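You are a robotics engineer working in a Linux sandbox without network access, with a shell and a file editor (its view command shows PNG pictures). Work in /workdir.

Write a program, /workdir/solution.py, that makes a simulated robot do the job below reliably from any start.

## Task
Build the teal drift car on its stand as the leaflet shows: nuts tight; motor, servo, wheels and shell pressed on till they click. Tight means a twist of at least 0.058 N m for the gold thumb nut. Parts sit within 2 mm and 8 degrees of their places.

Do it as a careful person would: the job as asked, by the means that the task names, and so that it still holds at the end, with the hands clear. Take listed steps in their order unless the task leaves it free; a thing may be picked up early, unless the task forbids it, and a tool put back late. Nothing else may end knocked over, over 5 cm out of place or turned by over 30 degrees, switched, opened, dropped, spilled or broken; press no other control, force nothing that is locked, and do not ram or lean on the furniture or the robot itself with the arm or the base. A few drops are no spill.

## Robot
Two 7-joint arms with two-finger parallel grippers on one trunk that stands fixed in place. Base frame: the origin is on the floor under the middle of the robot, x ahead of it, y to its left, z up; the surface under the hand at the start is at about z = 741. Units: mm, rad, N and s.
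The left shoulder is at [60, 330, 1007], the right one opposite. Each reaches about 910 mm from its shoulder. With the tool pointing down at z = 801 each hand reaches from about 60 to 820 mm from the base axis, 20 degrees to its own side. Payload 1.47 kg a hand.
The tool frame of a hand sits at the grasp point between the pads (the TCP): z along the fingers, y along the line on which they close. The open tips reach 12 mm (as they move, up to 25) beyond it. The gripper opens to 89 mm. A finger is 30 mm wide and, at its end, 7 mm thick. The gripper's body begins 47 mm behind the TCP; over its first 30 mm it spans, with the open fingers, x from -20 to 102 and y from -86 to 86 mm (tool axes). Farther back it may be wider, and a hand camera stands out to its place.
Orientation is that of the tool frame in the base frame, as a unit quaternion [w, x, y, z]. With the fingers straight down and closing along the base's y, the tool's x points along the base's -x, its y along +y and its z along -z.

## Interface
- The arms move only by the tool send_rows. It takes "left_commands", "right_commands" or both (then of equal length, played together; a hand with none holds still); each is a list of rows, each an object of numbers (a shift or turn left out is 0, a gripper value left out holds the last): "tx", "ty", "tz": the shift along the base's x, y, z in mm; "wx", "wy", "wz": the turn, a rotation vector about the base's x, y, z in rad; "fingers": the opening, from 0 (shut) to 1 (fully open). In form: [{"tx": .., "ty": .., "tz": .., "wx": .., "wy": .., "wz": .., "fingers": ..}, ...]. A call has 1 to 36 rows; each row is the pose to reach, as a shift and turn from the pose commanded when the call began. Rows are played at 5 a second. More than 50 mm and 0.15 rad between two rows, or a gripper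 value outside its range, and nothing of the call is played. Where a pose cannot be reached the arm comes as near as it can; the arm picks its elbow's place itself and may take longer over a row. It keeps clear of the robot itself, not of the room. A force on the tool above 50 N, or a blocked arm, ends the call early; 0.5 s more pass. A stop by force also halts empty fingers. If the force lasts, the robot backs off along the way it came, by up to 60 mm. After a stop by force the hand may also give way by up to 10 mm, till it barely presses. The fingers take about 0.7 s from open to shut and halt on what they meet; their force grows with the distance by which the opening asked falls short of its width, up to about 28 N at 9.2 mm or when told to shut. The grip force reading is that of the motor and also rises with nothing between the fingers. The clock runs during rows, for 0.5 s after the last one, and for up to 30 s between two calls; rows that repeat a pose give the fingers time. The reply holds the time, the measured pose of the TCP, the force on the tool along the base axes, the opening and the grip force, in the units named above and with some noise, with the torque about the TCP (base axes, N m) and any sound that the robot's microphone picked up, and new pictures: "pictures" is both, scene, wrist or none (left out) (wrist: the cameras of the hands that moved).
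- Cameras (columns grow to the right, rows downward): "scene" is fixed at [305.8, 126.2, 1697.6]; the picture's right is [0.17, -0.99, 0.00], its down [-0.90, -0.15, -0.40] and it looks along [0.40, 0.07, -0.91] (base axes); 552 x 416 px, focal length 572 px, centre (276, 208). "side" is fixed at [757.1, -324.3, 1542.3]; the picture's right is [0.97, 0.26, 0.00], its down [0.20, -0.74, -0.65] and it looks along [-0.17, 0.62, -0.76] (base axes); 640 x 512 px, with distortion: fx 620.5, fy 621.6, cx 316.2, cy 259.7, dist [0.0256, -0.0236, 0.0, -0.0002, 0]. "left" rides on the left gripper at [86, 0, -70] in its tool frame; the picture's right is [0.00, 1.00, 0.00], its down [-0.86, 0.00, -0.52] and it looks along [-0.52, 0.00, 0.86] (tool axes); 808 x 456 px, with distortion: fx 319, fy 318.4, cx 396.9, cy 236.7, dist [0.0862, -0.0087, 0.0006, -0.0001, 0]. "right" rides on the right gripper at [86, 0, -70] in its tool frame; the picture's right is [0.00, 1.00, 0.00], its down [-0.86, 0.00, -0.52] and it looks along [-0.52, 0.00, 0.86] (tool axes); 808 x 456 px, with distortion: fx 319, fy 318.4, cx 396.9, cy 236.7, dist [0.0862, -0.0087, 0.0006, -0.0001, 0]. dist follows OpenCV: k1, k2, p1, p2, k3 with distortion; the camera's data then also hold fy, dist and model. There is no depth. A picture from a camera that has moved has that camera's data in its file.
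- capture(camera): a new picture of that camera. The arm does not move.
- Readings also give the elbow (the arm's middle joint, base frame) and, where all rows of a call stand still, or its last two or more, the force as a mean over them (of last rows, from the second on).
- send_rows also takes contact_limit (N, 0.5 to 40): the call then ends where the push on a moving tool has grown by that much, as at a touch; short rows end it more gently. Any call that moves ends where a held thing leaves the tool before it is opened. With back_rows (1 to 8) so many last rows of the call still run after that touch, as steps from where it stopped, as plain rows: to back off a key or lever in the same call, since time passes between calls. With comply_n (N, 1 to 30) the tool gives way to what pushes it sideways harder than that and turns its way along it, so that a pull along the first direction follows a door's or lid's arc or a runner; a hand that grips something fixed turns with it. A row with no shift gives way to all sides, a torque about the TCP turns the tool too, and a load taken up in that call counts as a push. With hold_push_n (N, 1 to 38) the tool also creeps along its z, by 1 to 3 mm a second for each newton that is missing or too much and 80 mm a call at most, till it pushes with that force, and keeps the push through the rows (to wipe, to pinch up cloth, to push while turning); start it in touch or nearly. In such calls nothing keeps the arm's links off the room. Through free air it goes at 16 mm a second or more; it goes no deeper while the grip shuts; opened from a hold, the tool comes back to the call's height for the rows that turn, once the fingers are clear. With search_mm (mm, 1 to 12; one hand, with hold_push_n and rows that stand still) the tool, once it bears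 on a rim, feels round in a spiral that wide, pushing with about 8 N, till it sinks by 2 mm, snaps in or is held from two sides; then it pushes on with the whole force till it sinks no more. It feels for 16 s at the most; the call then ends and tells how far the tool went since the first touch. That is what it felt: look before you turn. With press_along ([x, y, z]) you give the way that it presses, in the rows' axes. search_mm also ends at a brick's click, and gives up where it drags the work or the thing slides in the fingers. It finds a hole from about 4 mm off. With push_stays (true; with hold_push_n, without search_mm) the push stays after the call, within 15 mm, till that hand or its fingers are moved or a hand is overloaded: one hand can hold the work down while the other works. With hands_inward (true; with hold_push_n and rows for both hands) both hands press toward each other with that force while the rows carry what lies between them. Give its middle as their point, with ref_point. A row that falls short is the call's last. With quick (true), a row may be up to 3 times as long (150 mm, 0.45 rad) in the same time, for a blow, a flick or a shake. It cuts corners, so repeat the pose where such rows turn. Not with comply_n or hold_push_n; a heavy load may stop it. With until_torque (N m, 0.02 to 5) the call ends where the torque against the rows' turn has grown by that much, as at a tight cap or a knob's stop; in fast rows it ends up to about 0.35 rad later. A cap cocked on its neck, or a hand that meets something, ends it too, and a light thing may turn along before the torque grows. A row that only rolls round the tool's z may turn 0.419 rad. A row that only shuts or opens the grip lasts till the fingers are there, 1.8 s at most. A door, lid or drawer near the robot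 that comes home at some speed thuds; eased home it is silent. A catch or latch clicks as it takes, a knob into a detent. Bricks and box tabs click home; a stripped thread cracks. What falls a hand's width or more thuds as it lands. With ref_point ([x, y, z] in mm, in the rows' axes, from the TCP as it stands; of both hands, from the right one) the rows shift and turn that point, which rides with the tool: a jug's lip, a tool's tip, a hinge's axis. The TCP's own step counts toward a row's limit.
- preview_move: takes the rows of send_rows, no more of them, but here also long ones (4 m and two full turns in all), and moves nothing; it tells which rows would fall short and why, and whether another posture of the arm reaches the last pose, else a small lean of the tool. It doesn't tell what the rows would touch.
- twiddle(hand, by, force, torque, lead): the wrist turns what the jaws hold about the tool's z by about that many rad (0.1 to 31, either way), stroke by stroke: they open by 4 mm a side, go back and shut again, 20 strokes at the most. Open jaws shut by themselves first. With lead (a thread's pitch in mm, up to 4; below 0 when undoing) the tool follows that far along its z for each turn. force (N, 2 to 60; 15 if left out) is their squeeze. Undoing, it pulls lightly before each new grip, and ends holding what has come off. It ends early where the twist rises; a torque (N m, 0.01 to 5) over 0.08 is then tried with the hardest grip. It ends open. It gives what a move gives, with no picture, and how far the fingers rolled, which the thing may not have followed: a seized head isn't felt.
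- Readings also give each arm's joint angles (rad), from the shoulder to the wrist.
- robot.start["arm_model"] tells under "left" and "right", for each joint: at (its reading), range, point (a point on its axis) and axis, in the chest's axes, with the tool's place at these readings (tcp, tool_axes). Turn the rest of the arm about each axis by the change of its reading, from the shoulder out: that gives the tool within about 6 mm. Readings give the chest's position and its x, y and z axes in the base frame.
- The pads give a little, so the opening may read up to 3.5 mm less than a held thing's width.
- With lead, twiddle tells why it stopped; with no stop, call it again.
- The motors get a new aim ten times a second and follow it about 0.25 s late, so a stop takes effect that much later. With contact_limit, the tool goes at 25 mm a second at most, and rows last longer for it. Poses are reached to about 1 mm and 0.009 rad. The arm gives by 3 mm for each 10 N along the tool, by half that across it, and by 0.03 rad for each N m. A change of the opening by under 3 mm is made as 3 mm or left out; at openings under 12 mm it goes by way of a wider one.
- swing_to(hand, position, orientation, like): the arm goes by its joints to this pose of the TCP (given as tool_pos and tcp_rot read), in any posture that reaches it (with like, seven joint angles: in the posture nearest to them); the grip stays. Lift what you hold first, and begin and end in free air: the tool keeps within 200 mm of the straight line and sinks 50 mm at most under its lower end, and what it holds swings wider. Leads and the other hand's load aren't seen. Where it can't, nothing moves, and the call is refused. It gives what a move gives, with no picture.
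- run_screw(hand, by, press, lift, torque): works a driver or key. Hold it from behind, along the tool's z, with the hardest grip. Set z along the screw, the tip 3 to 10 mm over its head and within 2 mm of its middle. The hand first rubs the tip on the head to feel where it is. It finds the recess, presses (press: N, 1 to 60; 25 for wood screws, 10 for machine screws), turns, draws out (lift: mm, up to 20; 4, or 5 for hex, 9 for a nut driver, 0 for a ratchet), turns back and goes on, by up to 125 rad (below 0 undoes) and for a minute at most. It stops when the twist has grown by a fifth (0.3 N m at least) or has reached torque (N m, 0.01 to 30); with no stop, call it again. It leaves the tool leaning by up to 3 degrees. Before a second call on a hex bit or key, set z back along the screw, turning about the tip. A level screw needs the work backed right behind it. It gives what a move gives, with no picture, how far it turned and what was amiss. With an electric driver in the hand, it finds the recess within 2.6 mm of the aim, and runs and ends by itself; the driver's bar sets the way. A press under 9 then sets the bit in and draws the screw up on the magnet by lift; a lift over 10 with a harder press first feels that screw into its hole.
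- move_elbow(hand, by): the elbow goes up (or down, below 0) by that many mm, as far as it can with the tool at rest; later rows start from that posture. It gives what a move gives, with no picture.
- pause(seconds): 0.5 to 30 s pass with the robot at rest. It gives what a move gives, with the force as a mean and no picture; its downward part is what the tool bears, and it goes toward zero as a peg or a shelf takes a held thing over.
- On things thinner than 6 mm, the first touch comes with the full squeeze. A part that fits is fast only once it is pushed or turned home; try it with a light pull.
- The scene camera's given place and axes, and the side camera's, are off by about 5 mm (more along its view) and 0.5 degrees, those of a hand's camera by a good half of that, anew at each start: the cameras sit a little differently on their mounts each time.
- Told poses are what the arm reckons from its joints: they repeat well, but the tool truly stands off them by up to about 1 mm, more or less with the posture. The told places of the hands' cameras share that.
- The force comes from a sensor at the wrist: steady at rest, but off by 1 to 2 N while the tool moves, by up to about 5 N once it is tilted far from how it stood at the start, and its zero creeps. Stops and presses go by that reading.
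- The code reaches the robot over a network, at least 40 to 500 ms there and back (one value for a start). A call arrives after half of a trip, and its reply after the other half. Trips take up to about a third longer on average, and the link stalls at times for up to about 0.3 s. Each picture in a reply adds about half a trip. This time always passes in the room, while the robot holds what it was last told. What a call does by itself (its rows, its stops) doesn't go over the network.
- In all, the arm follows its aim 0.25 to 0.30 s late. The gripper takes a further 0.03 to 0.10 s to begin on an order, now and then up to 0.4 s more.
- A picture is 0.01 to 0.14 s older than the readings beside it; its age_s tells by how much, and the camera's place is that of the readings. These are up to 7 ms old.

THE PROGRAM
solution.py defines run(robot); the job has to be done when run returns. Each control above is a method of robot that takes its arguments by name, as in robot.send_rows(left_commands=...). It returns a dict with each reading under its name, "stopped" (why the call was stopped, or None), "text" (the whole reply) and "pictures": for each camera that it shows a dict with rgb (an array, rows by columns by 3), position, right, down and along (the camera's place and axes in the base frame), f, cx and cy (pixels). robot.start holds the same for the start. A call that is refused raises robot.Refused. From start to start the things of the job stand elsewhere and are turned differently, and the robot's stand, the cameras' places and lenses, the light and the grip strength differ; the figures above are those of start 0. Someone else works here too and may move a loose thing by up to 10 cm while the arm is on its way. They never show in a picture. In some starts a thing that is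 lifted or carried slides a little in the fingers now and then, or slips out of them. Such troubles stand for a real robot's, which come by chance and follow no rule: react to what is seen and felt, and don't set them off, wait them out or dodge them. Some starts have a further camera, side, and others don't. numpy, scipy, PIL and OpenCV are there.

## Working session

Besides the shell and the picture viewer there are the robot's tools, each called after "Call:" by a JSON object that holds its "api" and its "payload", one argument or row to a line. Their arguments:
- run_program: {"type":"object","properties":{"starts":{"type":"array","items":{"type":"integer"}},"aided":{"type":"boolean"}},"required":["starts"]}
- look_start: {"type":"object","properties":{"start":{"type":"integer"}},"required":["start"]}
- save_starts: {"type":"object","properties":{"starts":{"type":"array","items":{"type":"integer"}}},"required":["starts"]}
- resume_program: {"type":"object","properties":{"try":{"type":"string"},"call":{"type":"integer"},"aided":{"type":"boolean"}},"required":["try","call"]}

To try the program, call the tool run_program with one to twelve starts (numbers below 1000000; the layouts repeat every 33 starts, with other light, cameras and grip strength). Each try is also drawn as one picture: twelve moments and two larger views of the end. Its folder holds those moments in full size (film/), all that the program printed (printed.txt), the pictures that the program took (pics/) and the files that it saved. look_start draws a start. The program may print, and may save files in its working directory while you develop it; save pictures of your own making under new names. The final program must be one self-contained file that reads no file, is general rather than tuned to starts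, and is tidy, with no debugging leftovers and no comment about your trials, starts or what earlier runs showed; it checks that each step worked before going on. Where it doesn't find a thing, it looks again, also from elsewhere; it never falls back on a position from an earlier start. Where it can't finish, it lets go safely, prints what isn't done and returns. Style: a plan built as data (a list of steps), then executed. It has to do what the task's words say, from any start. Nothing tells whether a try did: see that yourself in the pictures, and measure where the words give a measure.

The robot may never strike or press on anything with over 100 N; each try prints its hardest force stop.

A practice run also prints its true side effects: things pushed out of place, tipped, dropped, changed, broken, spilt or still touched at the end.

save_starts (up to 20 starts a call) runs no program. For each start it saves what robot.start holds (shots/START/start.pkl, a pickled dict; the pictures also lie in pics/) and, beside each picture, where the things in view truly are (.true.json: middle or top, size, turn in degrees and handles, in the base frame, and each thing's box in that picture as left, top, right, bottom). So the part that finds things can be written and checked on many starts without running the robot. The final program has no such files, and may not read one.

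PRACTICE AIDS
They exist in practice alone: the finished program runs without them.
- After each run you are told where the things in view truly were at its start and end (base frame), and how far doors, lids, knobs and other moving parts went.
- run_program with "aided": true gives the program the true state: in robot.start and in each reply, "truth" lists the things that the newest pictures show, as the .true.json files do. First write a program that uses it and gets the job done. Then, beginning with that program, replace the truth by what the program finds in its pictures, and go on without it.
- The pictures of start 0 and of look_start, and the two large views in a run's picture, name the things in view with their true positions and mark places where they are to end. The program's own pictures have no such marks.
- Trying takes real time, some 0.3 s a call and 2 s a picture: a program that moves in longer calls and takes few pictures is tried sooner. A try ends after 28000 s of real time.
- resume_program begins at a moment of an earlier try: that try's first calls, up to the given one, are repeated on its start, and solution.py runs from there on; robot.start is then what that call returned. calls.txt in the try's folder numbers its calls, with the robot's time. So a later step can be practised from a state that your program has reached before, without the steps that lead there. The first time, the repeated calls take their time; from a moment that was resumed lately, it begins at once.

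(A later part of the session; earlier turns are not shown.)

```bash
cd /workdir && cat src/a_geom.py src/b_view.py
```

```text
"""Builds the teal drift car on its stand, in the order of the leaflet.

Lengths are mm and angles rad; poses are 4x4 matrices in the base frame unless said otherwise.
The car's frame has x from the bumper to the motor, z up and its origin under the chassis plate.
"""
import heapq
import itertools
from dataclasses import dataclass, field, replace
from functools import lru_cache

import cv2
import numpy as np
from scipy.spatial.transform import Rotation

X, Y, Z = np.eye(3)
DEG = np.pi / 180


class Trouble(Exception):
    """A step did not go as planned."""


# ---------------------------------------------------------------- geometry

def rot(vector):
    return cv2.Rodrigues(np.asarray(vector, float))[0]


def rotvec(matrix):
    return Rotation.from_matrix(matrix[:3, :3]).as_rotvec()


def pose(place=(0, 0, 0), turn=(0, 0, 0)):
    """A pose from a place and a rotation vector or matrix."""
    result = np.eye(4)
    result[:3, :3] = turn if np.ndim(turn) == 2 else rot(turn)
    result[:3, 3] = place
    return result


def inv(frame):
    return pose(-frame[:3, :3].T @ frame[:3, 3], frame[:3, :3].T)


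def apply(frame, points):
    return np.asarray(points, float) @ frame[:3, :3].T + frame[:3, 3]


def shifted(frame, by):
    return pose(by) @ frame


def nudged(frame, step):
    """The pose after a small step in its own axes: three mm, then three hundredths of a rad."""
    return frame @ pose(step[:3], np.asarray(step[3:6]) / 100)


def step_between(first, second):
    relative = inv(first) @ second
    return np.r_[relative[:3, 3], 100 * rotvec(relative)]


def gap(first, second):
    """Distance and angle between two poses."""
    step = step_between(first, second)
    return np.linalg.norm(step[:3]), np.linalg.norm(step[3:]) / 100


def unit(vectors):
    return vectors / (np.linalg.norm(vectors, axis=-1, keepdims=True) + 1e-12)


def orthonormal(matrix):
    left, _, right = np.linalg.svd(matrix)
    return left @ right


def heading(direction):
    return np.arctan2(direction[1], direction[0])


# ---------------------------------------------------------------- shapes

@dataclass
class Solid:
    """A convex prism given by its two end faces, corner by corner. A curved one shows no edges between them."""
    ends: np.ndarray
    colour: str
    curved: bool = False

    def at(self, frame):
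        return Solid(apply(frame, self.ends), self.colour, self.curved)

    def planes(self):
        """Outward normals and offsets of the side faces, then of the two end faces."""
        first, second = self.ends
        normals = np.vstack([np.cross(np.roll(first, -1, 0) - first, second - first),
                             [np.cross(end - end.mean(0), np.roll(end, -1, 0) - end).sum(0) for end in self.ends]])
        anchors = np.vstack([first, self.ends[:, 0]])
        normals = unit(normals * np.sign(((anchors - self.ends.mean((0, 1))) * normals).sum(1))[:, None])
        return normals, (normals * anchors).sum(1)


@dataclass
class Patch:
    """A hole or a window in a surface: its outline, the way that it faces and the colour round it."""
    outline: np.ndarray
    normal: np.ndarray
    colour: str

    def at(self, frame):
        return Patch(apply(frame, self.outline), frame[:3, :3] @ self.normal, self.colour)


def prism(outline, span, colour, axis=2, curved=False):
    """An outline drawn out along an axis; the outline is in the two axes that follow that one."""
    ends = [np.c_[outline, np.full(len(outline), level)] for level in span]
    return Solid(np.roll(np.array(ends, float), axis + 1, axis=2), colour, curved)


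def block(xs, ys, zs, colour):
    return prism([(xs[0], ys[0]), (xs[1], ys[0]), (xs[1], ys[1]), (xs[0], ys[1])], zs, colour)


def circle(centre, radius, axis, sides):
    angles = (np.arange(sides) + 0.5) * 2 * np.pi / sides
    return np.roll(centre, -axis - 1)[:2] + radius * np.c_[np.cos(angles), np.sin(angles)]


def rod(centre, radius, span, colour, axis=2):
    """A cylinder along an axis; the centre's own coordinate on that axis is not used."""
    return prism(circle(centre, radius, axis, 24 if radius > 3.5 else 12), span, colour, axis, True)


def disc(centre, radius, normal, colour):
    """A round patch that faces along one of the axes."""
    axis = int(np.argmax(abs(normal)))
    return Patch(prism(circle(centre, radius, axis, 16), [centre[axis]], colour, axis).ends[0], normal, colour)


def slab(half_x, half_y, radius, zs, colour):
    """A plate with rounded corners."""
    angles = np.linspace(0, np.pi / 2, 5)
    arcs = [np.array([sx * (half_x - radius), sy * (half_y - radius)])
            + radius * np.c_[np.cos(angles + k * np.pi / 2), np.sin(angles + k * np.pi / 2)]
            for k, (sx, sy) in enumerate(((1, 1), (-1, 1), (-1, -1), (1, -1)))]
    return prism(np.vstack(arcs), zs, colour, 2, True)


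def both(half):
    return -half, half


class Shape:
    """Solids and patches with points sampled along their edges. `blurred` solids have no edges to go by."""

    def __init__(self, solids, patches=(), blurred=(), spacing=1.0):
        self.sharp, self.patches, self.blurred = list(solids), list(patches), list(blurred)
        self.solids = self.sharp + self.blurred
        self.planes = [solid.planes() for solid in self.solids]
        self.corners = np.vstack([solid.ends.reshape(-1, 3) for solid in self.solids])
        edges = []
        for solid, (normals, _) in zip(self.sharp, self.planes):
            (first, second), paint = solid.ends, (solid.colour, solid.ends.mean((0, 1)))
            for k in range(len(first)):
                after = (k + 1) % len(first)
                edges += [(first[k], first[after], normals[k], normals[-2], False, *paint),
                          (second[k], second[after], normals[k], normals[-1], False, *paint),
                          (first[k], second[k], normals[k], normals[k - 1], solid.curved, *paint)]
        for patch in self.patches:
            edges += [(start, stop, patch.normal, 0 * X, False, patch.colour, start + stop - patch.outline.mean(0))
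                      for start, stop in zip(patch.outline, np.roll(patch.outline, -1, 0))]
        starts, stops, left, right, soft, colours, insides = (np.array(column) for column in zip(*edges))
        counts = np.maximum(1, np.round(np.linalg.norm(stops - starts, axis=1) / spacing)).astype(int)
        edge = np.repeat(np.arange(len(edges)), counts)
        share = np.concatenate([(np.arange(count) + 0.5) / count for count in counts])
        self.points = starts[edge] + share[:, None] * (stops - starts)[edge]
        self.tangents, self.soft = unit(stops - starts)[edge], soft[edge]
        self.normals = np.stack([left, right], 1)[edge]
        self.colours, self.insides = colours[edge], insides[edge]

    def hides(self, points, eye):
        """Which of the points lie behind or inside a solid, seen from the eye."""
        hidden = np.zeros(len(points), bool)
        rays = eye - points
        for normals, offsets in self.planes:
            rate, room = rays @ normals.T, offsets - 0.05 - points @ normals.T
            reach = room / np.where(abs(rate) < 1e-9, 1e-9, rate)
            enter = np.where(rate < 0, reach, 0).max(1)
            hidden |= np.maximum(enter, 0) < np.where(rate >= 0, reach, 1).min(1)
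        return hidden

    def seen_edges(self, eye):
        """The edge samples that show from the eye, and which of them are on an outline."""
        facing = np.einsum('nkc,nc->nk', self.normals, unit(eye - self.points))
        facing = facing > np.where(self.normals[:, 1].any(1), 0.03, 0.3)[:, None]
        outline = facing[:, 0] ^ facing[:, 1]
        index = np.flatnonzero(outline | (facing[:, 0] & ~self.soft))
        index = index[~self.hides(self.points[index], eye)]
        return index, outline[index]

# ---------------------------------------------------------------- pictures

PAINTS = {  # hue in degrees and how far it may stray, the least saturation, the least brightness beside the mat's
    'red': (354, 9, 0.55, 0.12), 'orange': (24.5, 7, 0.72, 0.2), 'gold': (39, 7, 0.42, 0.2), 'tan': (31, 5, 0.35, 0.2),
    'yellow': (50, 7, 0.55, 0.15), 'green': (146, 18, 0.4, 0.1), 'teal': (187, 11, 0.4, 0.1),
    'azure': (209, 7, 0.6, 0.2), 'blue': (226, 10, 0.45, 0.15), 'pink': (333, 11, 0.35, 0.15)}


class View:
    """A picture with its camera; `mount` corrects the told camera pose."""

    def __init__(self, picture, mount=np.eye(4)):
        axes = np.array([picture['right'], picture['down'], picture['along']], float).T
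        self.told = pose(picture['position'], orthonormal(axes))
        self.frame = self.told @ mount
        self.rgb = np.asarray(picture['rgb'])[:, :, :3]
        self.focal = np.array([picture['f'], picture.get('fy') or picture['f']], float)
        self.centre = np.array([picture['cx'], picture['cy']], float)
        self.dist = np.zeros(5) if picture.get('dist') is None else np.array(picture['dist'], float)
        self.size = np.array(self.rgb.shape[1::-1])
        self.screens = []

    @property
    def eye(self):
        return self.frame[:3, 3]

    def project(self, points, frame=None):
        frame = self.frame if frame is None else frame
        local = (np.asarray(points, float) - frame[:3, 3]) @ frame[:3, :3]
        flat = np.clip(local[..., :2] / np.maximum(local[..., 2:], 1e-3), -1.8, 1.8)
        x, y = flat[..., 0], flat[..., 1]
        k1, k2, p1, p2, k3 = self.dist
        r2 = x * x + y * y
        gain = 1 + r2 * (k1 + r2 * (k2 + r2 * k3))
        bent = np.stack([x * gain + 2 * p1 * x * y + p2 * (r2 + 2 * x * x),
                         y * gain + p1 * (r2 + 2 * y * y) + 2 * p2 * x * y], -1)
        return bent * self.focal + self.centre

    def on_level(self, pixels, z):
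        """Where the rays through these pixels meet a level plane."""
        lens = np.array([[self.focal[0], 0, self.centre[0]], [0, self.focal[1], self.centre[1]], [0, 0, 1]])
        flat = cv2.undistortPointsIter(np.asarray(pixels, float).reshape(-1, 1, 2), lens, self.dist,
                                       None, None, (3, 30, 1e-8)).reshape(-1, 2)
        rays = np.c_[flat, np.ones(len(flat))] @ self.frame[:3, :3].T
        return self.eye + rays * ((z - self.eye[2]) / np.minimum(rays[:, 2], -1e-3))[:, None]

    def scale(self, points):
        """Pixels for each mm at these points."""
        return self.focal[0] / np.maximum((points - self.eye) @ self.frame[:3, 2], 1)

    def shows(self, points, screens=()):
        """Which of the points are in the picture and not behind one of these screens or of its own."""
        points = np.atleast_2d(points)
        pixels = self.project(points)
        shown = ((pixels > 4) & (pixels < self.size - 5)).all(-1)
        for shape, frame in [*self.screens, *screens]:
            index = np.flatnonzero(shown)
            back = inv(frame)
            shown[index] = ~shape.hides(apply(back, points[index]), apply(back, self.eye))
        return shown

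    @lru_cache(12)
    def smooth(self):
        return cv2.GaussianBlur(self.rgb.astype(np.float32), (0, 0), 0.6)

    @lru_cache(12)
    def hsv(self):
        """Hue, saturation and brightness, taken against the grey of the mat."""
        pixels = self.smooth()[::4, ::4].reshape(-1, 3)
        top = pixels.max(1)
        grey = pixels[(np.ptp(pixels, axis=1) <= 0.3 * top) & (top >= np.median(top))]
        white = np.median(grey, axis=0) if len(grey) else np.full(3, 150, np.float32)
        return cv2.split(cv2.cvtColor(self.smooth() / white, cv2.COLOR_RGB2HSV))

    @lru_cache(60)
    def match(self, colour):
        """How well each pixel has that colour, from 0 to 1."""
        hue, saturation, value = self.hsv()
        if colour == 'black':
            tests = [(0.6 - value) / 0.2, (0.14 - saturation * value) / 0.05]
        elif colour in PAINTS:
            middle, stray, vivid, bright = PAINTS[colour]
            tests = [2 - abs((hue - middle + 180) % 360 - 180) / (0.7 * stray),
                     0.5 + (saturation - vivid) / 0.2, 2 * value / bright - 1]
        else:
            tests = [(value - 0.2) / 0.2, (0.45 - saturation) / 0.2]
        return np.clip(np.minimum.reduce(tests), 0, 1)


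def profiles(image, pixels, normals, offsets, along=(-1.5, 0, 1.5)):
    """The image sampled across an edge at each pixel, averaged along the edge."""
    tangents = normals[:, ::-1] * [1, -1]
    total = 0
    for side in along:
        at = (pixels + side * tangents)[:, None] + offsets[..., None] * normals[:, None]
        at = at.astype(np.float32)
        total = total + cv2.remap(image, at[..., 0], at[..., 1], cv2.INTER_CUBIC, borderMode=cv2.BORDER_REPLICATE)
    return total / len(along)


def find_edges(view, shape, frame, index, outline, reach):
    """Looks up to `reach` px across these edge samples: the pixels found, their normals and their weights.

    On the outline of a painted solid, an edge counts by how much of that paint ends at it.
    """
    points = apply(frame, shape.points[index])
    pixels = view.project(points)
    run = view.project(points + 0.1 * shape.tangents[index] @ frame[:3, :3].T) - pixels
    normals = unit(run)[:, ::-1] * [-1, 1]
    normals *= np.where(((view.project(apply(frame, shape.insides[index])) - pixels) * normals).sum(1) > 0, -1, 1)[:, None]
    offsets = np.arange(-np.ceil(reach) - 1.5, np.ceil(reach) + 1.6, 0.5)
    colours = profiles(view.smooth(), pixels, normals, offsets)
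    change = np.linalg.norm(colours[:, 2:] - colours[:, :-2], axis=2)
    middle, level, offsets = change[:, 1:-1], cv2.blur(colours.max(2), (5, 1))[:, 2:-2], offsets[2:-2]
    strength = middle / np.sqrt(level + 15)
    worth = ((middle >= change[:, :-2]) & (middle > change[:, 2:])).astype(float)
    for colour in set(shape.colours[index]) & set(PAINTS):
        rows = np.flatnonzero(outline & (shape.colours[index] == colour))
        if len(rows):
            inside, outside = (profiles(view.match(colour), pixels[rows], normals[rows], offsets + side)
                               for side in (-1.8, 1.8))
            worth[rows] *= np.clip(0.1 + 1.5 * (inside - outside), 0.1, 1)
    best = (np.sqrt(strength) * worth * np.exp(-0.5 * (offsets / (0.7 * reach)) ** 2)).argmax(1)
    rows = np.arange(len(points))
    before, peak, after = (change[rows, best + k] for k in range(3))
    found = offsets[best] + 0.25 * (before - after) / np.minimum(before - 2 * peak + after, -1e-6)
    weights = np.clip(strength[rows, best] - 0.25, 0, 1) * worth[rows, best] * (abs(found) <= reach)
    weights *= np.linalg.norm(run, axis=1) > 0.025 * view.scale(points)
    return pixels + np.clip(found, -reach, reach)[:, None] * normals, normals, weights


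def jacobian(residuals, size):
    here = residuals(np.zeros(size))
    return here, np.array([(residuals(1e-3 * e) - here) * 1e3 for e in np.eye(size)]).T


def freedoms(axes, spread):
    """A spread given in some frame as rows for `fit_edges`; `axes` is the part's pose in that frame."""
    return np.diag(spread) @ np.kron(np.eye(2), axes[:3, :3])


def fit_edges(views, shape, start, spread, screens=(), reaches=(5, 3, 2, 1.5), prior=None):
    """Refines a pose on the edges in the views.

    `spread` says how far the pose may be from `prior`, in the units of `nudged`; a row of it for each
    freedom that has its own direction. Returns the pose and the share of the outline that was found.
    """
    frame, prior = start, start if prior is None else prior
    rows = np.diag(spread) if np.ndim(spread) == 1 else spread
    stiffness = np.linalg.inv(rows.T @ rows + 1e-8 * np.eye(6))
    samples = []
    for view in views:
        index, outline = shape.seen_edges(apply(inv(frame), view.eye))
        shown = view.shows(apply(frame, shape.points[index]), screens)
        if shown.sum() > 8:
            samples.append((view, index[shown], outline[shown]))
    if not samples:
        return start, 0.0
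    outline = np.concatenate([sample[2] for sample in samples])
    for reach in reaches:
        found = [find_edges(view, shape, frame, *sample, reach) for view, *sample in samples]
        weights = np.concatenate([f[2] for f in found])

        def residuals(step):
            moved = nudged(frame, step)
            return np.concatenate([((view.project(apply(moved, shape.points[index])) - pixels) * normals).sum(1)
                                   for (view, index, _), (pixels, normals, _) in zip(samples, found)])

        errors, slopes = jacobian(residuals, 6)
        off, step = step_between(prior, frame), np.zeros(6)
        for tolerance in np.geomspace(reach, max(0.25 * reach, 0.4), 6):
            trust = weights * np.where(outline, 1, 0.3) / (1 + ((errors + slopes @ step) / tolerance) ** 2) ** 2
            weighted = slopes.T * trust / 0.8 ** 2
            step = -np.linalg.solve(weighted @ slopes + stiffness, weighted @ errors + stiffness @ off)
        frame, errors = nudged(frame, step), errors + slopes @ step
    return frame, float(np.mean(((weights > 0.12) & (abs(errors) < 0.9))[outline]))
```

```bash
cd /workdir && cat src/c_calib.py src/d_kit.py
```

```text
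# ---------------------------------------------------------------- the hand cameras' mounts

def grid_rays(view, level):
    """For base x and y, the rays (camera axes) to points on the mat's grid lines that cross that axis."""
    mat = cv2.medianBlur(view.rgb, 9).astype(np.float32)
    grey = mat.mean(2)
    even = ((grey > 0.6 * np.percentile(grey, 80)) & (np.ptp(mat, axis=2) < 0.3 * grey)
            & (cv2.morphologyEx(grey, cv2.MORPH_GRADIENT, np.ones((7, 7))) < 0.12 * grey))
    ridge = even * (grey - cv2.GaussianBlur(view.rgb.astype(np.float32).mean(2), (0, 0), 0.7)) / (grey + 1)
    across, along = np.meshgrid(np.arange(-280, 280, 0.5), np.arange(-280, 280, 1.0))
    rays = []
    for offsets in ((across, along), (along, across)):
        points = np.stack([*offsets, 0 * along], -1) + [view.eye[0], view.eye[1], level]
        pixels = view.project(points).astype(np.float32)
        bands = cv2.remap(ridge, pixels[..., 0], pixels[..., 1], cv2.INTER_LINEAR).reshape(-1, 14, 1120)
        least = bands.reshape(-1, 2, 7, 1120).mean(2).min(1)
        bands, middles = bands.mean(1), points.reshape(-1, 14, 1120, 3).mean(1)
        row, column = np.nonzero(((bands == cv2.dilate(bands, np.ones((1, 21)))) & (least > 0.012))[:, 1:-1])
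        before, peak, after = (bands[row, column + k] for k in range(3))
        share = 0.5 * (before - after) / np.minimum(before - 2 * peak + after, -1e-9)
        found = middles[row, column + 1] + share[:, None] * (middles[0, 1] - middles[0, 0])
        rays.append(unit(apply(inv(view.frame), found)))
    return rays


def calibrate(views, level):
    """Finds how a hand camera sits off its told pose, from views of the mat's grid at about that level.

    Returns the correction, the mat's level and how many of the points found lie on the grid.
    """
    rays = [grid_rays(view, level) for view in views]
    middle = np.mean([view.eye for view in views], axis=0)

    def on_mat(values):
        frames = [nudged(view.told, values[:6]) for view in views]
        lines = []
        for axis in range(2):
            ways = np.vstack([found[axis] @ frame[:3, :3].T for found, frame in zip(rays, frames)])
            eyes = np.repeat([frame[:3, 3] for frame in frames], [len(found[axis]) for found in rays], axis=0)
            points = eyes + ways * ((level + values[6] - eyes[:, 2]) / ways[:, 2])[:, None] - middle
            lines.append(points @ rot(Z * values[7] / 100)[:, axis])
        return lines

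    def residuals(values):
        return np.concatenate([(places - first + spacing / 2) % spacing - spacing / 2 for places, first, spacing
                               in zip(on_mat(values), values[8:10], values[10:12])])

    values, spacings = np.zeros(12), np.arange(44, 58, 0.1)
    for axis, places in enumerate(on_mat(values)):
        waves = np.exp(2j * np.pi * places / spacings[:, None]).sum(1)
        best = abs(waves).argmax()
        values[[8 + axis, 10 + axis]] = spacings[best] * np.angle(waves[best]) / (2 * np.pi), spacings[best]
    stiffness = np.diag(np.r_[np.full(3, 1 / 3 ** 2), np.full(3, 1 / 0.6 ** 2), 1 / 1.5 ** 2, 1, np.full(4, 1e-6)])
    for tolerance in np.geomspace(6, 0.3, 12):
        errors, slopes = jacobian(lambda step: residuals(values + step), 12)
        weighted = slopes.T * (abs(slopes) < 1e3).all(1) / (1 + (errors / tolerance) ** 2) ** 2 / tolerance ** 2
        values -= np.linalg.solve(weighted @ slopes + stiffness, weighted @ errors + stiffness @ values)
    return nudged(np.eye(4), values[:6]), level + values[6], int((abs(residuals(values)) < 0.4).sum())


# ---------------------------------------------------------------- the kit

@dataclass
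class Grip:
    """Two opposite faces of a part: the axis across them, where they lie on it, points spread over them,
    and how far beyond their middle the finger tips may reach."""
    axis: int
    span: tuple
    face: np.ndarray
    depths: tuple

    @property
    def width(self):
        return self.span[1] - self.span[0]


def flat_grip(axis, span, first, second, depths=(-1, 0, 1, 2, 3, 4.5, 6, 8)):
    """Faces that cover these ranges of the two axes after the grip's axis."""
    a, b = np.meshgrid(*(np.linspace(low, high, 17)[1::2] for low, high in (first, second)))
    return Grip(axis, span, np.roll(np.c_[a.ravel(), b.ravel(), np.full(64, np.mean(span))], axis + 1, axis=1),
                depths)


@dataclass(eq=False)
class Kind:
    """A kind of part. Its frame has z up as it is to sit; the first grip is the one to fit it with."""
    name: str
    colour: str
    shape: Shape
    spans: list
    grips: list = ()
    spins: int = 1
    rests: tuple = ()

    def turns(self):
        """The turns about z that leave the part as it was."""
        return np.array([pose(turn=Z * 2 * np.pi * k / self.spins) for k in range(self.spins)])

    @property
    def middle(self):
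        return (self.shape.corners.min(0) + self.shape.corners.max(0)) / 2


def brick(name, colour, half_x, half_y, height, radius, patches=()):
    xs, ys, zs = both(half_x), both(half_y), (0, height)
    grips = [flat_grip(0, xs, both(half_y - radius / 2), zs), flat_grip(1, ys, zs, both(half_x - radius))]
    return Kind(name, colour, Shape([slab(half_x, half_y, radius, zs, colour)], patches), [(xs, ys, zs)], grips, 2)


def arc(start, middle, stop):
    share = np.linspace(-1, 1, 7)[:-1, None]
    start, middle, stop = np.array([start, middle, stop], float)
    return middle + share * (stop - start) / 2 + share ** 2 * ((start + stop) / 2 - middle)


def pane(front, side, rear, nose, tail):
    """A window across the shell, from three points of its right edge and the middles of its other two."""
    front, side, rear, mirror = np.array([front, side, rear, (1, -1, 1)], float)
    outline = [arc(front * mirror, nose, front), arc(front, side, rear), arc(rear, tail, rear * mirror),
               arc(rear * mirror, side * mirror, front * mirror)]
    return Patch(np.vstack(outline), unit(np.cross(rear - front, Y)), 'teal')


def shell_shape():
    def section(x, low, foot, top, high):
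        return [(x, -foot, low), (x, foot, low), (x, top, high), (x, -top, high)]

    body = [(-76, 1, 25, 23, 14), (-62, 0, 28, 26, 22), (-31, 0, 29, 28, 27.5), (58, 0, 29, 27, 30), (76, 4, 27, 26, 30)]
    cabin = [(-30, 27, 27, 26, 27.5), (-2, 27, 28, 20, 40), (35, 27, 28, 20.5, 39.5), (56, 27, 27, 25, 30.4)]
    solids = [Solid(np.array([section(*a), section(*b)], float), 'teal')
              for run in (body, cabin) for a, b in zip(run, run[1:])]
    patches = [pane((-27.7, 26.2, 28.6), (-15, 23, 35), (-2.2, 20.2, 40.8), (-32.4, 0, 30.2), (-3.9, 0, 42.2)),
               pane((35.1, 20.9, 40.3), (45.6, 23.4, 36), (56.1, 25.8, 31.1), (35.9, 0, 41.7), (57.2, 0, 32.7)),
               Patch(slab(5, 27.2, 3.1, [32.5], 'black').ends[0] + 71.2 * X, Z, 'black')]
    return Shape([], [patch.at(pose(-1.2 * Z)) for patch in patches], solids, 1.5)


def chassis_solids():
    solids = [block(both(72.4), both(14.9), (0, FLOOR), 'black')]
    for x, half_x, half_y in ((-32.07, 6, 12), (-5.6, 7.9, 22), (12.9, 8, 13.5), (62.47, 8, 12.5)):
        for s in (-1, 1):
            solids += [block((x + s * half_x, x + s * (half_x + 1.1)), both(half_y + 1.1), (FLOOR, 5.3), 'black'),
                       block((x - half_x, x + half_x), (s * half_y, s * (half_y + 1.1)), (FLOOR, 5.3), 'black')]
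    solids += [block(xs, both(8.9), (FLOOR, 14.9), 'azure') for xs in ((-52.05, -38.6), (39.4, 52.4))]
    solids += [rod((x, 0, 0), 2.7, (14.9, 24.6), 'black') for x in POSTS]
    for x in STUDS:
        solids += [rod((x, 0, 0), 3.27, (FLOOR, SHOULDER), 'azure'), rod((x, 0, 0), 2, (SHOULDER, 22.6), 'metal')]
    for s in (-1, 1):
        solids += [block((-72.4, -61.5), (s * 14.9, s * 16.9), (0, FLOOR), 'black'),
                   block((-17.2, 21.35), (s * 14.9, s * 25), (0, FLOOR), 'black'),
                   block((-21.1, 25.1), (s * 25.5, s * 29), (-4, 3.3), 'metal'),
                   rod((-67.55, s * 10, 0), 1.5, (FLOOR, 12.2), 'metal')]
        for x in AXLES:
            solids += [block((x - 2.3, x + 2.3), (s * 16.2, s * 19), (2.6, 14.8), 'azure'),
                       rod((x, 0, AXLE_Z), 3.8, (s * 19, s * 21.5), 'metal', 1),
                       rod((x, 0, AXLE_Z), 1.35, (s * 21.5, s * 26.8), 'metal', 1)]
    return solids + [rod((53.2, 0, 9.25), 7.1, (-15, -13), 'metal', 1)]


def spans_of(solids):
    return [tuple(zip(solid.ends.min((0, 1)), solid.ends.max((0, 1)))) for solid in solids]


FLOOR, SHOULDER, AXLE_Z = 1.86, 13.57, 9.38
POSTS, STUDS, AXLES = (-46.04, 49.44), (-19.06, 27.42), (-46.03, 44.97)
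SPRINGS = [((x - 7, x + 3), both(16), (2, 16)) for x in AXLES]
STAND = [(both(56), both(35), (-55, -49)), (both(25), both(25), (-55, 0))]
CHASSIS = Kind('chassis', 'black', Shape(chassis_solids(), [], [block(*span, 'metal') for span in STAND], 1.5),
               spans_of(chassis_solids()) + SPRINGS + STAND)

MOTOR = Kind('motor', 'orange',
             Shape([block(both(11.83), both(7.38), (0, 3.84), 'black'), rod((0, 0, 8.83), 7.02, both(11.41), 'orange', 0),
                    rod((0, 0, 8.83), 2.74, (13.94, 16.23), 'gold', 0)]),
             [(both(11.8), both(7.4), (0, 15.9)), ((11.8, 16.2), both(2.8), (6, 11.6))],
             [flat_grip(0, (-11.41, 16.23), both(2.3), (6.5, 11.1)), flat_grip(1, both(7.2), (1, 9.5), both(11))])
SERVO = Kind('servo', 'blue',
             Shape([block(both(11.28), both(5.19), (0, 12.47), 'blue'), rod((5.79, 0, 0), 4.38, (12.83, 14.27), 'white')]),
             [(both(11.3), both(5.3), (0, 12.5)), ((1.4, 10.2), both(4.4), (12.5, 14.3))],
             [flat_grip(0, both(11.3), both(5), (0, 12.4)), flat_grip(1, both(5.3), (0, 12.4), both(11))])
CONTROLLER = replace(brick('speed controller', 'green', 12.9, 7.06, 10.85, 0.9),
                     shape=Shape([slab(12.9, 7.06, 0.9, (0, 8.86), 'green')], [],
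                                 [block((x - 0.6, x + 0.6), both(6.8), (8.86, 10.85), 'green')
                                  for x in np.linspace(-11.2, 11.2, 9)]))
BATTERY = brick('battery', 'yellow', 21.35, 7.2, 10.3, 1.3)
BUMPER = brick('bumper', 'pink', 20.95, 4.96, 9.76, 3.4, [disc((x, 0, 9.77), 1.89, Z, 'pink') for x in both(10)])
DECK = Kind('top deck', 'red',
            Shape([slab(28.08, 8.02, 4, (0, 1.6), 'red')], [disc((x, 0, 1.61), 2.2, Z, 'red') for x in both(23.15)]),
            [(both(28), both(8), (0, 1.6))],
            [flat_grip(0, both(28.08), both(4), (0, 1.6), (3.5, 4.5, 6)), flat_grip(1, both(8), (0, 1.6), both(14), (3.5, 4.5))], 2)
NUT = Kind('nut', 'gold', Shape([rod((0, 0, 0), 6.42, (2, 11.77), 'gold')], [disc((0, 0, 11.78), 1.93, Z, 'black')],
                                [rod((0, 0, 0), 4, (0, 2), 'gold')]),
           [(both(6.4), both(4.5), (0, 11.8)), (both(4.5), both(6.4), (0, 11.8))],
           [flat_grip(0, both(6.4), both(2), (2, 11.8))], 24)
WHEEL = Kind('wheel', 'black', Shape([rod((0, 0, 0), 12.25, both(4.25), 'black')]),
             [(both(12.5), both(6), both(4.5)), (both(6), both(12.5), both(4.5)), (both(10), both(10), both(4.5))],
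             [flat_grip(0, both(12.5), both(2.5), both(4))], 24)
SHELL = Kind('shell', 'teal', shell_shape(), [(both(78), both(30), (0, 32)), ((-25, 55), both(25), (32, 43))],
             [flat_grip(1, both(29.5), (8, 26), both(16), (4, 7, 10, 13))])
RACK = Kind('rack', 'tan',
            Shape([slab(43.85, 14.9, 3, (0, 3.6), 'tan')]
                  + [block(x + np.array(xs), ys, (3.6, 8.6), 'tan') for x in both(22.1) for s in (-1, 1)
                     for xs, ys in ((both(11.4), (s * 5, s * 7.9)), ((s * 8.8, s * 11.4), both(5)))], spacing=1.5),
            [(both(44), both(15), (0, 4)), (both(33.5), both(8), (4, 9))])
REST = Kind('rest', 'tan',
            Shape([slab(21.4, 14.9, 2, (0, 3.3), 'tan')]
                  + [block((s * 15, s * 18.6), both(12.9), (3.3, 11.05), 'tan') for s in (-1, 1)]),
            [(both(21.4), both(14.9), (0, 3.3))] + [((s * 15, s * 18.6), both(12.9), (3.3, 11.05)) for s in (-1, 1)])
```

```bash
cd /workdir && cat src/e_arm.py src/f_plan.py
```

```text
# ---------------------------------------------------------------- boxes and the robot's own shape

class Boxes:
    """Oriented boxes, made from (x, y, z) ranges in a frame."""

    def __init__(self, spans=(), frame=np.eye(4)):
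        spans = np.array(spans, float).reshape(-1, 3, 2)
        self.centres, self.halves = apply(frame, spans.mean(2)), np.ptp(spans, axis=2) / 2
        self.axes = np.broadcast_to(frame[:3, :3], (len(spans), 3, 3))

    def __add__(self, other):
        total = Boxes()
        for name in ('centres', 'halves', 'axes'):
            setattr(total, name, np.concatenate([getattr(self, name), getattr(other, name)]))
        return total

    def distance(self, points):
        """From each point to each box."""
        beyond = abs(np.einsum('...mc,mck->...mk', points[..., None, :] - self.centres, self.axes)) - self.halves
        return np.linalg.norm(np.maximum(beyond, 0), axis=-1) + np.minimum(beyond.max(-1), 0)

    def clearance(self, spans, frames, most=20):
        """The least gap to boxes with these ranges in each of the frames, by separating axes."""
        own = Boxes(spans)
        centres = np.einsum('nck,hk->nhc', frames[:, :3, :3], own.centres) + frames[:, None, :3, 3]
        close = self.distance(centres) - np.linalg.norm(own.halves, axis=1)[:, None] < most
        frame, mine, other = np.nonzero(close)
        turn = frames[frame, :3, :3].transpose(0, 2, 1)
        theirs = (turn @ self.axes[other]).transpose(0, 2, 1)
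        offset = turn @ (self.centres[other] - centres[frame, mine])[..., None]
        crossed = np.cross(np.eye(3)[:, None], theirs[:, None]).reshape(-1, 9, 3)
        crossed = np.where(abs(crossed).max(2, keepdims=True) > 1e-3, unit(crossed), X)
        ways = np.concatenate([np.broadcast_to(np.eye(3), theirs.shape), theirs, crossed], 1)
        gaps = (abs(ways @ offset) - abs(ways) @ own.halves[mine, :, None]
                - abs(ways @ theirs.transpose(0, 2, 1)) @ self.halves[other, :, None])
        least = np.full(len(frames), float(most))
        np.minimum.at(least, frame, gaps.max((1, 2), initial=-np.inf))
        return least


WIDEST = 88.8
STRAIGHT = 0.62
CAMERA = pose((86.3, 0, -69.7), orthonormal(np.array([Y, (-0.856, 0, -0.517), (-0.517, 0, 0.856)]).T))
LINKS = [(1, (0, 0, 0), (0, 75, 0), 55), (1, (0, 80, 20), (0, 80, 110), 50), (1, (0, 80, 110), (0, 0, 190), 50),
         (2, (0, 0, 190), (52, 0, 293), 52), (3, (52, 0, 293), (52, 75, 293), 50), (3, (52, 75, 293), (0, 75, 370), 48),
         (3, (0, 75, 370), (-25, 0, 400), 48), (4, (-25, 0, 400), (-25, 0, 480), 45),
         (4, (-25, 0, 480), (-25, 68, 570), 32), (4, (-25, 62, 570), (-25, 62, 645), 36),
         (5, (-25, 0, 635), (-101, 0, 635), 50), (6, (-101, 0, 610), (-101, 0, 730), 42)]


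def tip_depth(width):
    """How far the finger tips reach beyond the TCP at that opening."""
    return np.sqrt(55 ** 2 - (width / 2 - 8.93) ** 2) - 29.74


def pad_spans(narrow, wide):
    """The room that the pads take as they move between two openings, in the tool's frame."""
    depths = tip_depth(np.linspace(narrow, wide, 5))
    tip, root, inner, outer = depths.max(), depths.min() - 39, narrow / 2, wide / 2
    layers = [(15, outer + 6.5, tip - 2.5), (12.5, outer + 6.5, tip), (8.5, outer + 11.5, tip - 7.5)]
    return [(both(x), (s * inner, s * y), (root, z)) for x, y, z in layers for s in (-1, 1)]


def hand_spans(narrow, wide):
    """The same for the whole hand; all but the pads are given some mm to spare."""
    tip = tip_depth(np.linspace(narrow, wide, 5)).max()
    levers = [(both(x), (s * (narrow / 2 - 1), s * (wide / 2 + y)), (-90, tip - z))
              for x, y, z in ((16, 21, 39), (16, 34, 47), (10, 52, 57)) for s in (-1, 1)]
    return pad_spans(narrow, wide) + levers + [
        (both(26), both(53), (-80, -44)), (both(36), both(53), (-160, -80)), ((-59, 0), both(20), (-125, -75)),
        ((0, 80), both(10), (-130, -82)), ((64, 107), both(19), (-102, -59))]


class Kinematics:
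    """An arm's joints as screws, taken back to the posture in which all of them read zero."""

    def __init__(self, model, chest):
        self.limits = np.array(model['range'], float)
        self.set_screws(unit(np.array(model['axis'], float)), np.array(model['point'], float) + chest)
        back = self.links(-np.array([model['at']], float))[0]
        self.tool = back[6] @ pose(np.array(model['tcp']) + chest, orthonormal(np.array(model['tool_axes']).T))
        self.set_screws((back[:, :3, :3] @ self.axes[..., None])[..., 0],
                        np.array([apply(frame, point) for frame, point in zip(back, self.points)]))
        self.shoulder = self.points[1]
        mirror = np.array([1, np.sign(self.shoulder[1]), 1])
        balls = [(link - 1, *(self.shoulder + mirror * point), 1, radius)
                 for link, start, stop, radius in LINKS for point in np.linspace(start, stop, 4)]
        self.balls = np.array(balls)

    def set_screws(self, axes, points):
        self.axes, self.points, self.screws = axes, points, np.zeros((7, 4, 4))
        self.screws[:, :3, :3] = np.cross(np.eye(3), axes[:, None])
        self.screws[:, :3, 3] = np.cross(points, axes)

    def links(self, joints):
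        """How each link has moved from the zero posture, for each row of joint angles."""
        angles = joints[..., None, None]
        moves = np.eye(4) + np.sin(angles) * self.screws + (1 - np.cos(angles)) * (self.screws @ self.screws)
        for k in range(1, 7):
            moves[:, k] = moves[:, k - 1] @ moves[:, k]
        return moves

    def forward(self, joints):
        """The tool's poses and Jacobians."""
        links = self.links(joints)
        tools = links[:, 6] @ self.tool
        axes = (links[..., :3, :3] @ self.axes[..., None])[..., 0]
        points = (links[..., :3, :3] @ self.points[..., None])[..., 0] + links[..., :3, 3]
        return tools, np.concatenate([np.cross(axes, tools[:, None, :3, 3] - points), axes], 2).transpose(0, 2, 1)

    def seeds(self, goals, swivel):
        """Postures to start the search from: elbow up, the tool down and turned like the goal."""
        side, away = self.axes[0, 2], goals[:, :3, 3] - self.shoulder
        joints = np.tile([0, 0.5, swivel, 1.5, 0, 1.1, 0], (len(goals), 1))
        joints[:, 0] = np.sign(side) * heading(away.T) - 0.7 * swivel
        relative = self.forward(joints)[0][:, :3, :3].transpose(0, 2, 1) @ goals[:, :3, :3]
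        roll = np.arctan2(relative[:, 1, 0] - relative[:, 0, 1], relative[:, 0, 0] + relative[:, 1, 1])
        joints[:, 6] = roll * np.sign(self.axes[6] @ self.tool[:3, 2])
        return joints

    def solve(self, goals, joints, rounds=12):
        """Postures for the goals that keep the third joint of the given ones, and which of them get there."""
        joints, free = np.array(joints, float), [0, 1, 3, 4, 5, 6]
        for _ in range(rounds):
            tools, slopes = self.forward(joints)
            slopes = slopes[:, :, free] / np.repeat([300, 1], 3)[:, None]
            errors = np.c_[(goals[:, :3, 3] - tools[:, :3, 3]) / 300,
                           Rotation.from_matrix(goals[:, :3, :3] @ tools[:, :3, :3].transpose(0, 2, 1)).as_rotvec()]
            across, size = slopes.transpose(0, 2, 1), (errors ** 2).sum(1)
            step = np.linalg.solve(across @ slopes + (1e-4 + 0.1 * size[:, None, None]) * np.eye(6),
                                   across @ errors[..., None])[..., 0]
            joints[:, free] += step / np.maximum(1, abs(step).max(1, keepdims=True) / 0.5)
            joints = np.clip(joints, self.limits[:, 0] + 0.1, self.limits[:, 1] - 0.1)
            joints[:, 3] = np.maximum(joints[:, 3], STRAIGHT)
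        return joints, size < 1e-6

    def clearance(self, joints, boxes):
        """The least gap between the arm's links and the boxes, for each posture."""
        centres = self.links(joints)[:, self.balls[:, 0].astype(int), :3] @ self.balls[:, 1:5, None]
        return (boxes.distance(centres[..., 0]).min(2) - self.balls[:, 5]).min(1)


# ---------------------------------------------------------------- moving an arm

class Arm:
    """One arm: where it was sent (`aim`), where it is (`tool`), and what it feels.

    The told place of its camera is truer than that of its tool; `bias` carries the one over to the other.
    """

    def __init__(self, robot, hand):
        self.robot, self.hand = robot, hand
        self.model = Kinematics(robot.start['arm_model'][hand], np.round(robot.start['chest position']))
        self.mount, self.calibrated = np.eye(4), False
        self.zero, self.bias, self.load = np.zeros(3), np.zeros(3), None
        self.note(robot.start)
        self.aim, self.opening = self.tool, WIDEST

    def note(self, reply):
        def read(name):
            return np.array(reply[f'{self.hand}_{name}'], float)

        self.tool = pose(read('tool_pos') + self.bias, Rotation.from_quat(np.roll(read('tcp_rot'), -1)).as_matrix())
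        self.joints, self.width = read('joint angles'), float(read('gripper_width'))
        self.raw_force, self.torque = read('wrist_force'), read('ft_torque')
        self.stopped, self.text = reply.get('stopped'), reply.get('text', '')

    @property
    def force(self):
        return self.raw_force - self.zero

    def tare(self):
        self.zero = self.raw_force

    def follow(self, path, openings=None, **options):
        """Sends the tool through these poses, one a row. Returns whether it got to the end."""
        rows = [dict(zip(('tx', 'ty', 'tz', 'wx', 'wy', 'wz'), np.r_[
            target[:3, 3] - self.aim[:3, 3], rotvec(target[:3, :3] @ self.aim[:3, :3].T)].tolist())) for target in path]
        for row, opening in zip(rows, openings or ()):
            self.opening = float(np.clip(opening, 0, WIDEST))
            row['fingers'] = self.opening / WIDEST
        self.note(self.robot.send_rows(**{f'{self.hand}_commands': rows}, **options))
        self.aim = self.tool if self.stopped else path[-1]
        return not self.stopped

    def line(self, start, stop, speed):
        """The poses of a straight move at that many mm a second."""
        shift, turn = stop[:3, 3] - start[:3, 3], rotvec(stop[:3, :3] @ start[:3, :3].T)
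        count = int(np.ceil(max(np.linalg.norm(shift) * 5 / speed, np.linalg.norm(turn) / 0.12, 1)))
        return [pose(start[:3, 3] + shift * k / count, rot(turn * k / count) @ start[:3, :3])
                for k in range(1, count + 1)]

    def move(self, *goals, speed=100, **options):
        path = [self.aim]
        for goal in goals:
            path += self.line(path[-1], goal, speed)
        path = path[1:] + path[-1:]
        return all(self.follow(path[k:k + 36], **options) for k in range(0, len(path), 36))

    def grip(self, opening):
        self.follow([self.aim] * 2, [opening] * 2)

    def swing(self, goal, joints):
        quaternion = np.roll(Rotation.from_matrix(goal[:3, :3]).as_quat(), 1)
        self.note(self.robot.swing_to(hand=self.hand, position=(goal[:3, 3] - self.bias).tolist(),
                                      orientation=quaternion.tolist(), like=joints.tolist()))
        self.aim = self.tool if self.stopped else goal
        return not self.stopped

    def lean(self, push, square):
        """Changes the aim so that the tool pushes with that force, and keeps it turned like `square`."""
        change, along = push + self.force, self.tool[:3, 2]
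        slopes = self.model.forward(self.joints[None])[1][0]
        give = slopes @ slopes[:3].T @ change / 1e6
        shift = give[:3] + 0.15 * change + 0.1 * along * (along @ change)
        turn = rot(give[3:] + 0.7 * rotvec(square[:3, :3] @ self.tool[:3, :3].T))
        return self.move(pose(self.aim[:3, 3] + shift, turn @ self.aim[:3, :3]), speed=15)

    def look(self):
        """A picture from the hand's camera, with the fingers as screens."""
        view = View(self.robot.capture(camera=self.hand)['pictures'][self.hand], self.mount)
        view.tool = view.told @ inv(CAMERA)
        change = view.tool[:3, 3] - self.tool[:3, 3]
        self.tool, self.aim, self.bias = view.tool, shifted(self.aim, change), self.bias + change
        fingers = [block(*span, 'black') for span in hand_spans(self.width, self.width)[:10]]
        view.screens = [(Shape(fingers, spacing=50), view.tool)]
        return view


# ---------------------------------------------------------------- the workplace

FINGERS_DOWN = np.diag([1.0, -1, -1])
TABLE_LEVEL = 742
HOVER = 45
PAD_SETBACK = 1.2


@dataclass(eq=False)
class Thing:
    """Something that was seen; `held` is its pose in the tool's frame while a hand has it."""
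    kind: Kind
    frame: np.ndarray
    views: list = field(default_factory=list)
    held: np.ndarray = None
    fitted: bool = False

    @property
    def middle(self):
        return apply(self.frame, self.kind.middle)

    def boxes(self):
        return Boxes(self.kind.spans, self.frame)


class Room:
    """The stand with what is round it, and the things on the table."""
    MAT = ((-165, 185), both(340))
    STAND_HEIGHT = 55

    def __init__(self, car):
        self.car, self.level, self.things = car, car[2, 3] - self.STAND_HEIGHT, []

    def furniture(self):
        """The table, the wall, the leaflets that lean back behind the mat, and the next workplace."""
        corner = pose((*self.car[:2, 3], self.level))
        flat = [(both(900), both(1500), (-100, 0)), (both(900), (355, 500), (0, 1200)),
                ((-250, 205), (-1500, -355), (0, 50)), ((70, 170), (-450, -365), (0, 175))]
        leaning = [((0, 150), span, (0, 350)) for span in (both(190), (-900, -330))]
        return Boxes(flat, corner) + Boxes(leaning, corner @ pose((205, 0, -2), Y * 38 * DEG))

    def obstacles(self, without=None):
        others = [thing.boxes() for thing in self.things if thing is not without and thing.held is None]
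        return sum(others, self.furniture() + Boxes(CHASSIS.spans, self.car))

    def mat_margin(self, place):
        """How far inside the mat's edge a place is."""
        return min(min(at - low, high - at) for at, (low, high) in zip(place - self.car[:3, 3], self.MAT))

    def surface(self, place):
        return self.level - 2 * (self.mat_margin(place) < 0)


# ---------------------------------------------------------------- grasps and ways

@dataclass
class Stance:
    """An arm at a thing: the thing's pose, the tool's pose in the thing's frame, the tool's path from there
    to where it hovers, and the posture at that hover."""
    arm: Arm
    frame: np.ndarray
    grasp: np.ndarray
    path: np.ndarray
    joints: np.ndarray
    cost: float
    grip: Grip = None
    opening: float = WIDEST


def grasps(kind, grip, pitches, offsets):
    """Tool poses on a grip, in the part's frame, and what each costs for the part of the faces that it misses."""
    across, middle = np.eye(3)[grip.axis], grip.face.mean(0)
    poses, costs = [], []
    for side, pitch in itertools.product((1, -1) if kind.spins == 1 else (1,), pitches):
        along = rot(across * pitch * DEG) @ -Z
        axes = np.array([np.cross(side * across, along), side * across, along]).T
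        face = (grip.face - middle) @ axes
        for offset, depth in itertools.product(offsets, grip.depths):
            inside = np.c_[15 - abs(face[:, 0] - offset), depth - PAD_SETBACK - face[:, 2]]
            share = np.mean(np.clip(inside.min(1) + 0.5, 0, 1) * np.clip((inside.sum(1) - 1) / 2, 0, 1))
            if share > 0.3:
                poses.append(pose(middle + axes @ [offset, 0, depth - tip_depth(grip.width)], axes))
                costs.append(3 * (1 - share) + 0.05 * abs(offset))
    return np.array(poses), np.array(costs)


def hand_costs(obstacles, spans, passed, least):
    """What it costs to bring the hand through each row of poses: infinite where it has less room than `least`."""
    gaps = np.full(len(passed), 4.0)
    for k in range(passed.shape[1]):
        index = np.flatnonzero(gaps > least)
        gaps[index] = np.minimum(gaps[index], obstacles.clearance(spans, passed[index, k], 4))
    return np.where(gaps > least, 1.6 * (1 - (gaps - least) / (4 - least)) ** 3, np.inf)


def arm_costs(arm, room, tools, hovers):
    """What it costs the arm to be at each tool pose and its hover, and its posture at the hover."""
    costs, postures, furniture = np.full(len(tools), np.inf), np.zeros((len(tools), 7)), room.furniture()
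    in_reach = np.ones(len(tools), bool)
    for swivel in (0, -0.4, 0.4, -0.8, 0.8, -1.2):
        index = np.flatnonzero(in_reach & (costs > abs(swivel) + 0.2))
        if not len(index):
            break
        down, there = arm.model.solve(tools[index], arm.model.seeds(tools[index], swivel))
        up, above = arm.model.solve(hovers[index], down, 6)
        gap = np.minimum(arm.model.clearance(down, furniture), arm.model.clearance(up, furniture))
        bend = np.minimum(down[:, 3], up[:, 3])
        cost = (abs(swivel) + np.clip(1 - (gap - 14) / 10, 0, 1) + 4 * np.maximum(abs(down[:, 6]) - 2.7, 0)
                + 3 * np.maximum(0.85 - bend, 0))
        better = there & above & (gap > 14) & (cost < costs[index])
        costs[index[better]], postures[index[better]], in_reach[index] = cost[better], up[better], bend > STRAIGHT
    return costs, postures


def stances(arm, room, thing, frames, grasp_poses, costs, spans, way=None, window=0.5):
    """The stances for a thing at one of these poses and in one of these grasps, down to `window` behind the best.

    `way` holds the shifts by which the thing leaves a seat; without it the thing is on the table.
    """
    tools = (frames[None] @ grasp_poses[:, None]).reshape(-1, 4, 4)
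    tilt = np.arccos(np.clip(-tools[:, 2, 2], -1, 1))
    totals = np.repeat(costs, len(frames)) + np.where(tilt < 95 * DEG, 1.2 * tilt + 1.5 * tilt ** 2, np.inf)
    order, obstacles, found = np.argsort(totals)[:np.isfinite(totals).sum()], room.obstacles(thing), []
    for index in np.split(order, range(300, len(order), 300)):
        if not len(index) or totals[index[0]] > min([stance.cost for stance in found], default=np.inf) + window:
            break
        passed = np.repeat(tools[index, None], 4 if way is None else len(way) + 1, 1)
        back = unit(Z * 0.3 - tools[index, None, :3, 2])
        passed[:, 1:, :3, 3] += Z * 12 + back * [[0], [16], [HOVER - 12]] if way is None else way
        totals[index] += hand_costs(obstacles, spans, passed, 0.8 if way is None else 0.3)
        index, passed = index[np.isfinite(totals[index])], passed[np.isfinite(totals[index])]
        extra, postures = arm_costs(arm, room, passed[:, 0], passed[:, -1])
        found += [Stance(arm, frames[k % len(frames)], grasp_poses[k // len(frames)], path, joints, totals[k] + more)
                  for k, path, joints, more in zip(index, passed, postures, extra) if np.isfinite(more)]
    return sorted(found, key=lambda stance: stance.cost)


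def cheapest_grasps(found):
    """The different grasps among these stances, each with its least cost."""
    best = {}
    for stance in found:
        best.setdefault(stance.grasp.tobytes(), stance)
    return np.array([s.grasp for s in best.values()]).reshape(-1, 4, 4), np.array([s.cost for s in best.values()])


def route(arm, room, goal, joints, load=None):
    """Poses and postures to swing through so that the arm, the hand and its load keep clear."""
    obstacles, furniture = room.obstacles(), room.furniture()
    spans = hand_spans(min(arm.width, arm.opening), max(arm.width, arm.opening))

    def gaps(postures):
        tools = arm.model.forward(postures)[0]
        gap = obstacles.clearance(spans, tools)
        if load is not None:
            gap = np.minimum(gap, obstacles.clearance(load.kind.spans, tools @ load.held))
        return np.minimum(gap, 1.5 * arm.model.clearance(postures, furniture))

    def raised(frame, posture):
        inward = unit((arm.model.shoulder - frame[:3, 3]) * [1, 1, 0])
        frames = [shifted(frame, by) for by in (50 * Z + 10 * inward, 120 * Z + 40 * inward)]
        high = pose((480, 0.55 * arm.model.shoulder[1], room.level + 250), frame[:3, :3])
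        frames = np.array(frames + [high, pose(high[:3, 3], FINGERS_DOWN)])
        postures, there = arm.model.solve(frames, np.vstack([[posture] * 3, arm.model.seeds(frames[3:], 0)]), 25)
        return list(zip(frames[there], postures[there]))

    nodes = [(arm.tool, arm.joints), (goal, joints)]
    nodes += raised(*nodes[0]) + raised(*nodes[1])
    margins = np.minimum(gaps(np.array([posture for _, posture in nodes])) - 2, 16)
    queue, done = [(0, [0])], set()
    while queue:
        length, path = heapq.heappop(queue)
        here = path[-1]
        if here in done:
            continue
        if len(path) > 1:
            postures = np.linspace(nodes[path[-2]][1], nodes[here][1], 25)
            tools = arm.model.forward(postures)[0][:, :3, 3]
            allowed = [margins[end] + 0.3 * np.linalg.norm(tools - nodes[end][0][:3, 3], axis=1) for end in (0, 1)]
            if (gaps(postures) < np.minimum(np.minimum(*allowed), 16)).any():
                continue
        if here == 1:
            return [nodes[k] for k in path[1:]]
        done.add(here)
        for k in set(range(len(nodes))) - done:
            heapq.heappush(queue, (length + 0.5 + abs(nodes[k][1] - nodes[here][1]).max(), path + [k]))
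    raise Trouble('no clear way for the arm')


@dataclass
class Seat:
    """Where a part goes, in the car's frame: the way out of it, how far out the part first meets it,
    the grasps to consider, and how far short of it the fingers may let go."""
    kind: Kind
    frame: np.ndarray
    entry: float
    out: np.ndarray = field(default_factory=lambda: Z)
    pitches: tuple = tuple(range(-50, 51, 10))
    offsets: tuple = (0, -3, 3, -6, 6, -9, 9)
    short: float = 0

    def way(self, car):
        """The shifts by which the part comes off, the last one to where it hovers."""
        clear = self.out * (self.entry + 2.5)
        lift = Z * (22 if self.out[2] else 34)
        return np.array([clear / 2, clear, clear + lift / 2, clear + lift]) @ car[:3, :3].T


def seat_stances(arm, room, thing, seat, grasp_poses, costs, width, window=0.5):
    frames = room.car @ shifted(seat.frame, seat.out * seat.short) @ thing.kind.turns()
    return stances(arm, room, thing, frames, grasp_poses, costs, hand_spans(width, width + 5), seat.way(room.car), window)


def take_stances(arm, room, thing, grip, grasp_poses, costs, window=0.5):
    """The ways to take a thing where it lies by one of these grasps, best first."""
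    found = []
    for spare, penalty in ((12, 0), (6, 0.7)):
        opening = min(grip.width + spare, WIDEST)
        options = stances(arm, room, thing, thing.frame @ thing.kind.turns(), grasp_poses, costs + penalty,
                          hand_spans(grip.width, opening), window=window)
        found += [replace(stance, grip=grip, opening=opening) for stance in options]
    return sorted(found, key=lambda stance: stance.cost)


def fitting_grasps(arm, room, thing, seat):
    """The grasps with which the part can be put on its seat, and their costs."""
    grip = thing.kind.grips[0]
    poses, costs = grasps(thing.kind, grip, seat.pitches, seat.offsets)
    return cheapest_grasps(seat_stances(arm, room, thing, seat, poses, costs, grip.width, 2.5))


def free_spots(room, thing):
    """Places in front of the stand with much room round them, best first."""
    spots = np.array([(x, y, 0) for x in range(430, 660, 15) for y in range(-190, 190, 15)], float)
    spots += [0, room.car[1, 3], room.level + 25]
    size = np.linalg.norm(np.ptp(thing.kind.shape.corners, axis=0)[:2]) / 2
    others = sum([other.boxes() for other in room.things if other is not thing], Boxes(CHASSIS.spans, room.car))
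    gaps = others.distance(spots).min(1) - size
    margins = np.array([room.mat_margin(spot) for spot in spots])
    costs = (np.maximum(70 - gaps, 0) / 12 + 0.5 * (margins < 0) + 3 * (abs(margins) < size + 6)
             + np.linalg.norm(spots[:, :2] - thing.middle[:2], axis=1) / 400)
    chosen = []
    for k in np.argsort(costs):
        if gaps[k] > 15 and all(np.linalg.norm(spots[k] - spot) > 60 for spot, _ in chosen):
            chosen.append((spots[k], costs[k]))
    return [(np.array([*spot[:2], room.surface(spot)]), cost) for spot, cost in chosen[:6]]


def laid(kind, rest, place, yaw):
    """The pose of a thing that lies in that way with its middle over the place."""
    turn = rot(Z * yaw) @ rest
    return pose(place - (turn @ kind.middle) * [1, 1, 0] - Z * (kind.shape.corners @ turn[2]).min(), turn)


def relocations(arms, room, thing, rest):
    """Pairs of stances to take a thing where it lies and to lay it on a free spot in that way, best first."""
    spots, pairs = free_spots(room, thing), []
    frames = np.array([laid(thing.kind, rest, place, yaw * DEG) for place, _ in spots for yaw in range(0, 360, 45)])
    for arm, grip in itertools.product(arms, thing.kind.grips):
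        poses, costs = grasps(thing.kind, grip, range(-180, 180, 10), (0, -5, 5, -10, 10))
        penalty = (not arm.calibrated) + 0.3 * (arm is not arms[0])
        takes = take_stances(arm, room, thing, grip, poses, costs + penalty, 1.5)
        for take in takes[:40:4]:
            if pairs and take.cost > min(pair[0] for pair in pairs):
                break
            for (_, cost), there in zip(spots, np.split(frames, len(spots))):
                lays = stances(arm, room, thing, there, take.grasp[None], np.array([cost]),
                               hand_spans(grip.width, take.opening))
                turned = [0.25 * gap(take.frame, lay.frame)[1] for lay in lays]
                pairs += [(take.cost + lay.cost + turn, take, lay) for lay, turn in zip(lays, turned)]
    return [pair[1:] for pair in sorted(pairs, key=lambda pair: pair[0])]
```

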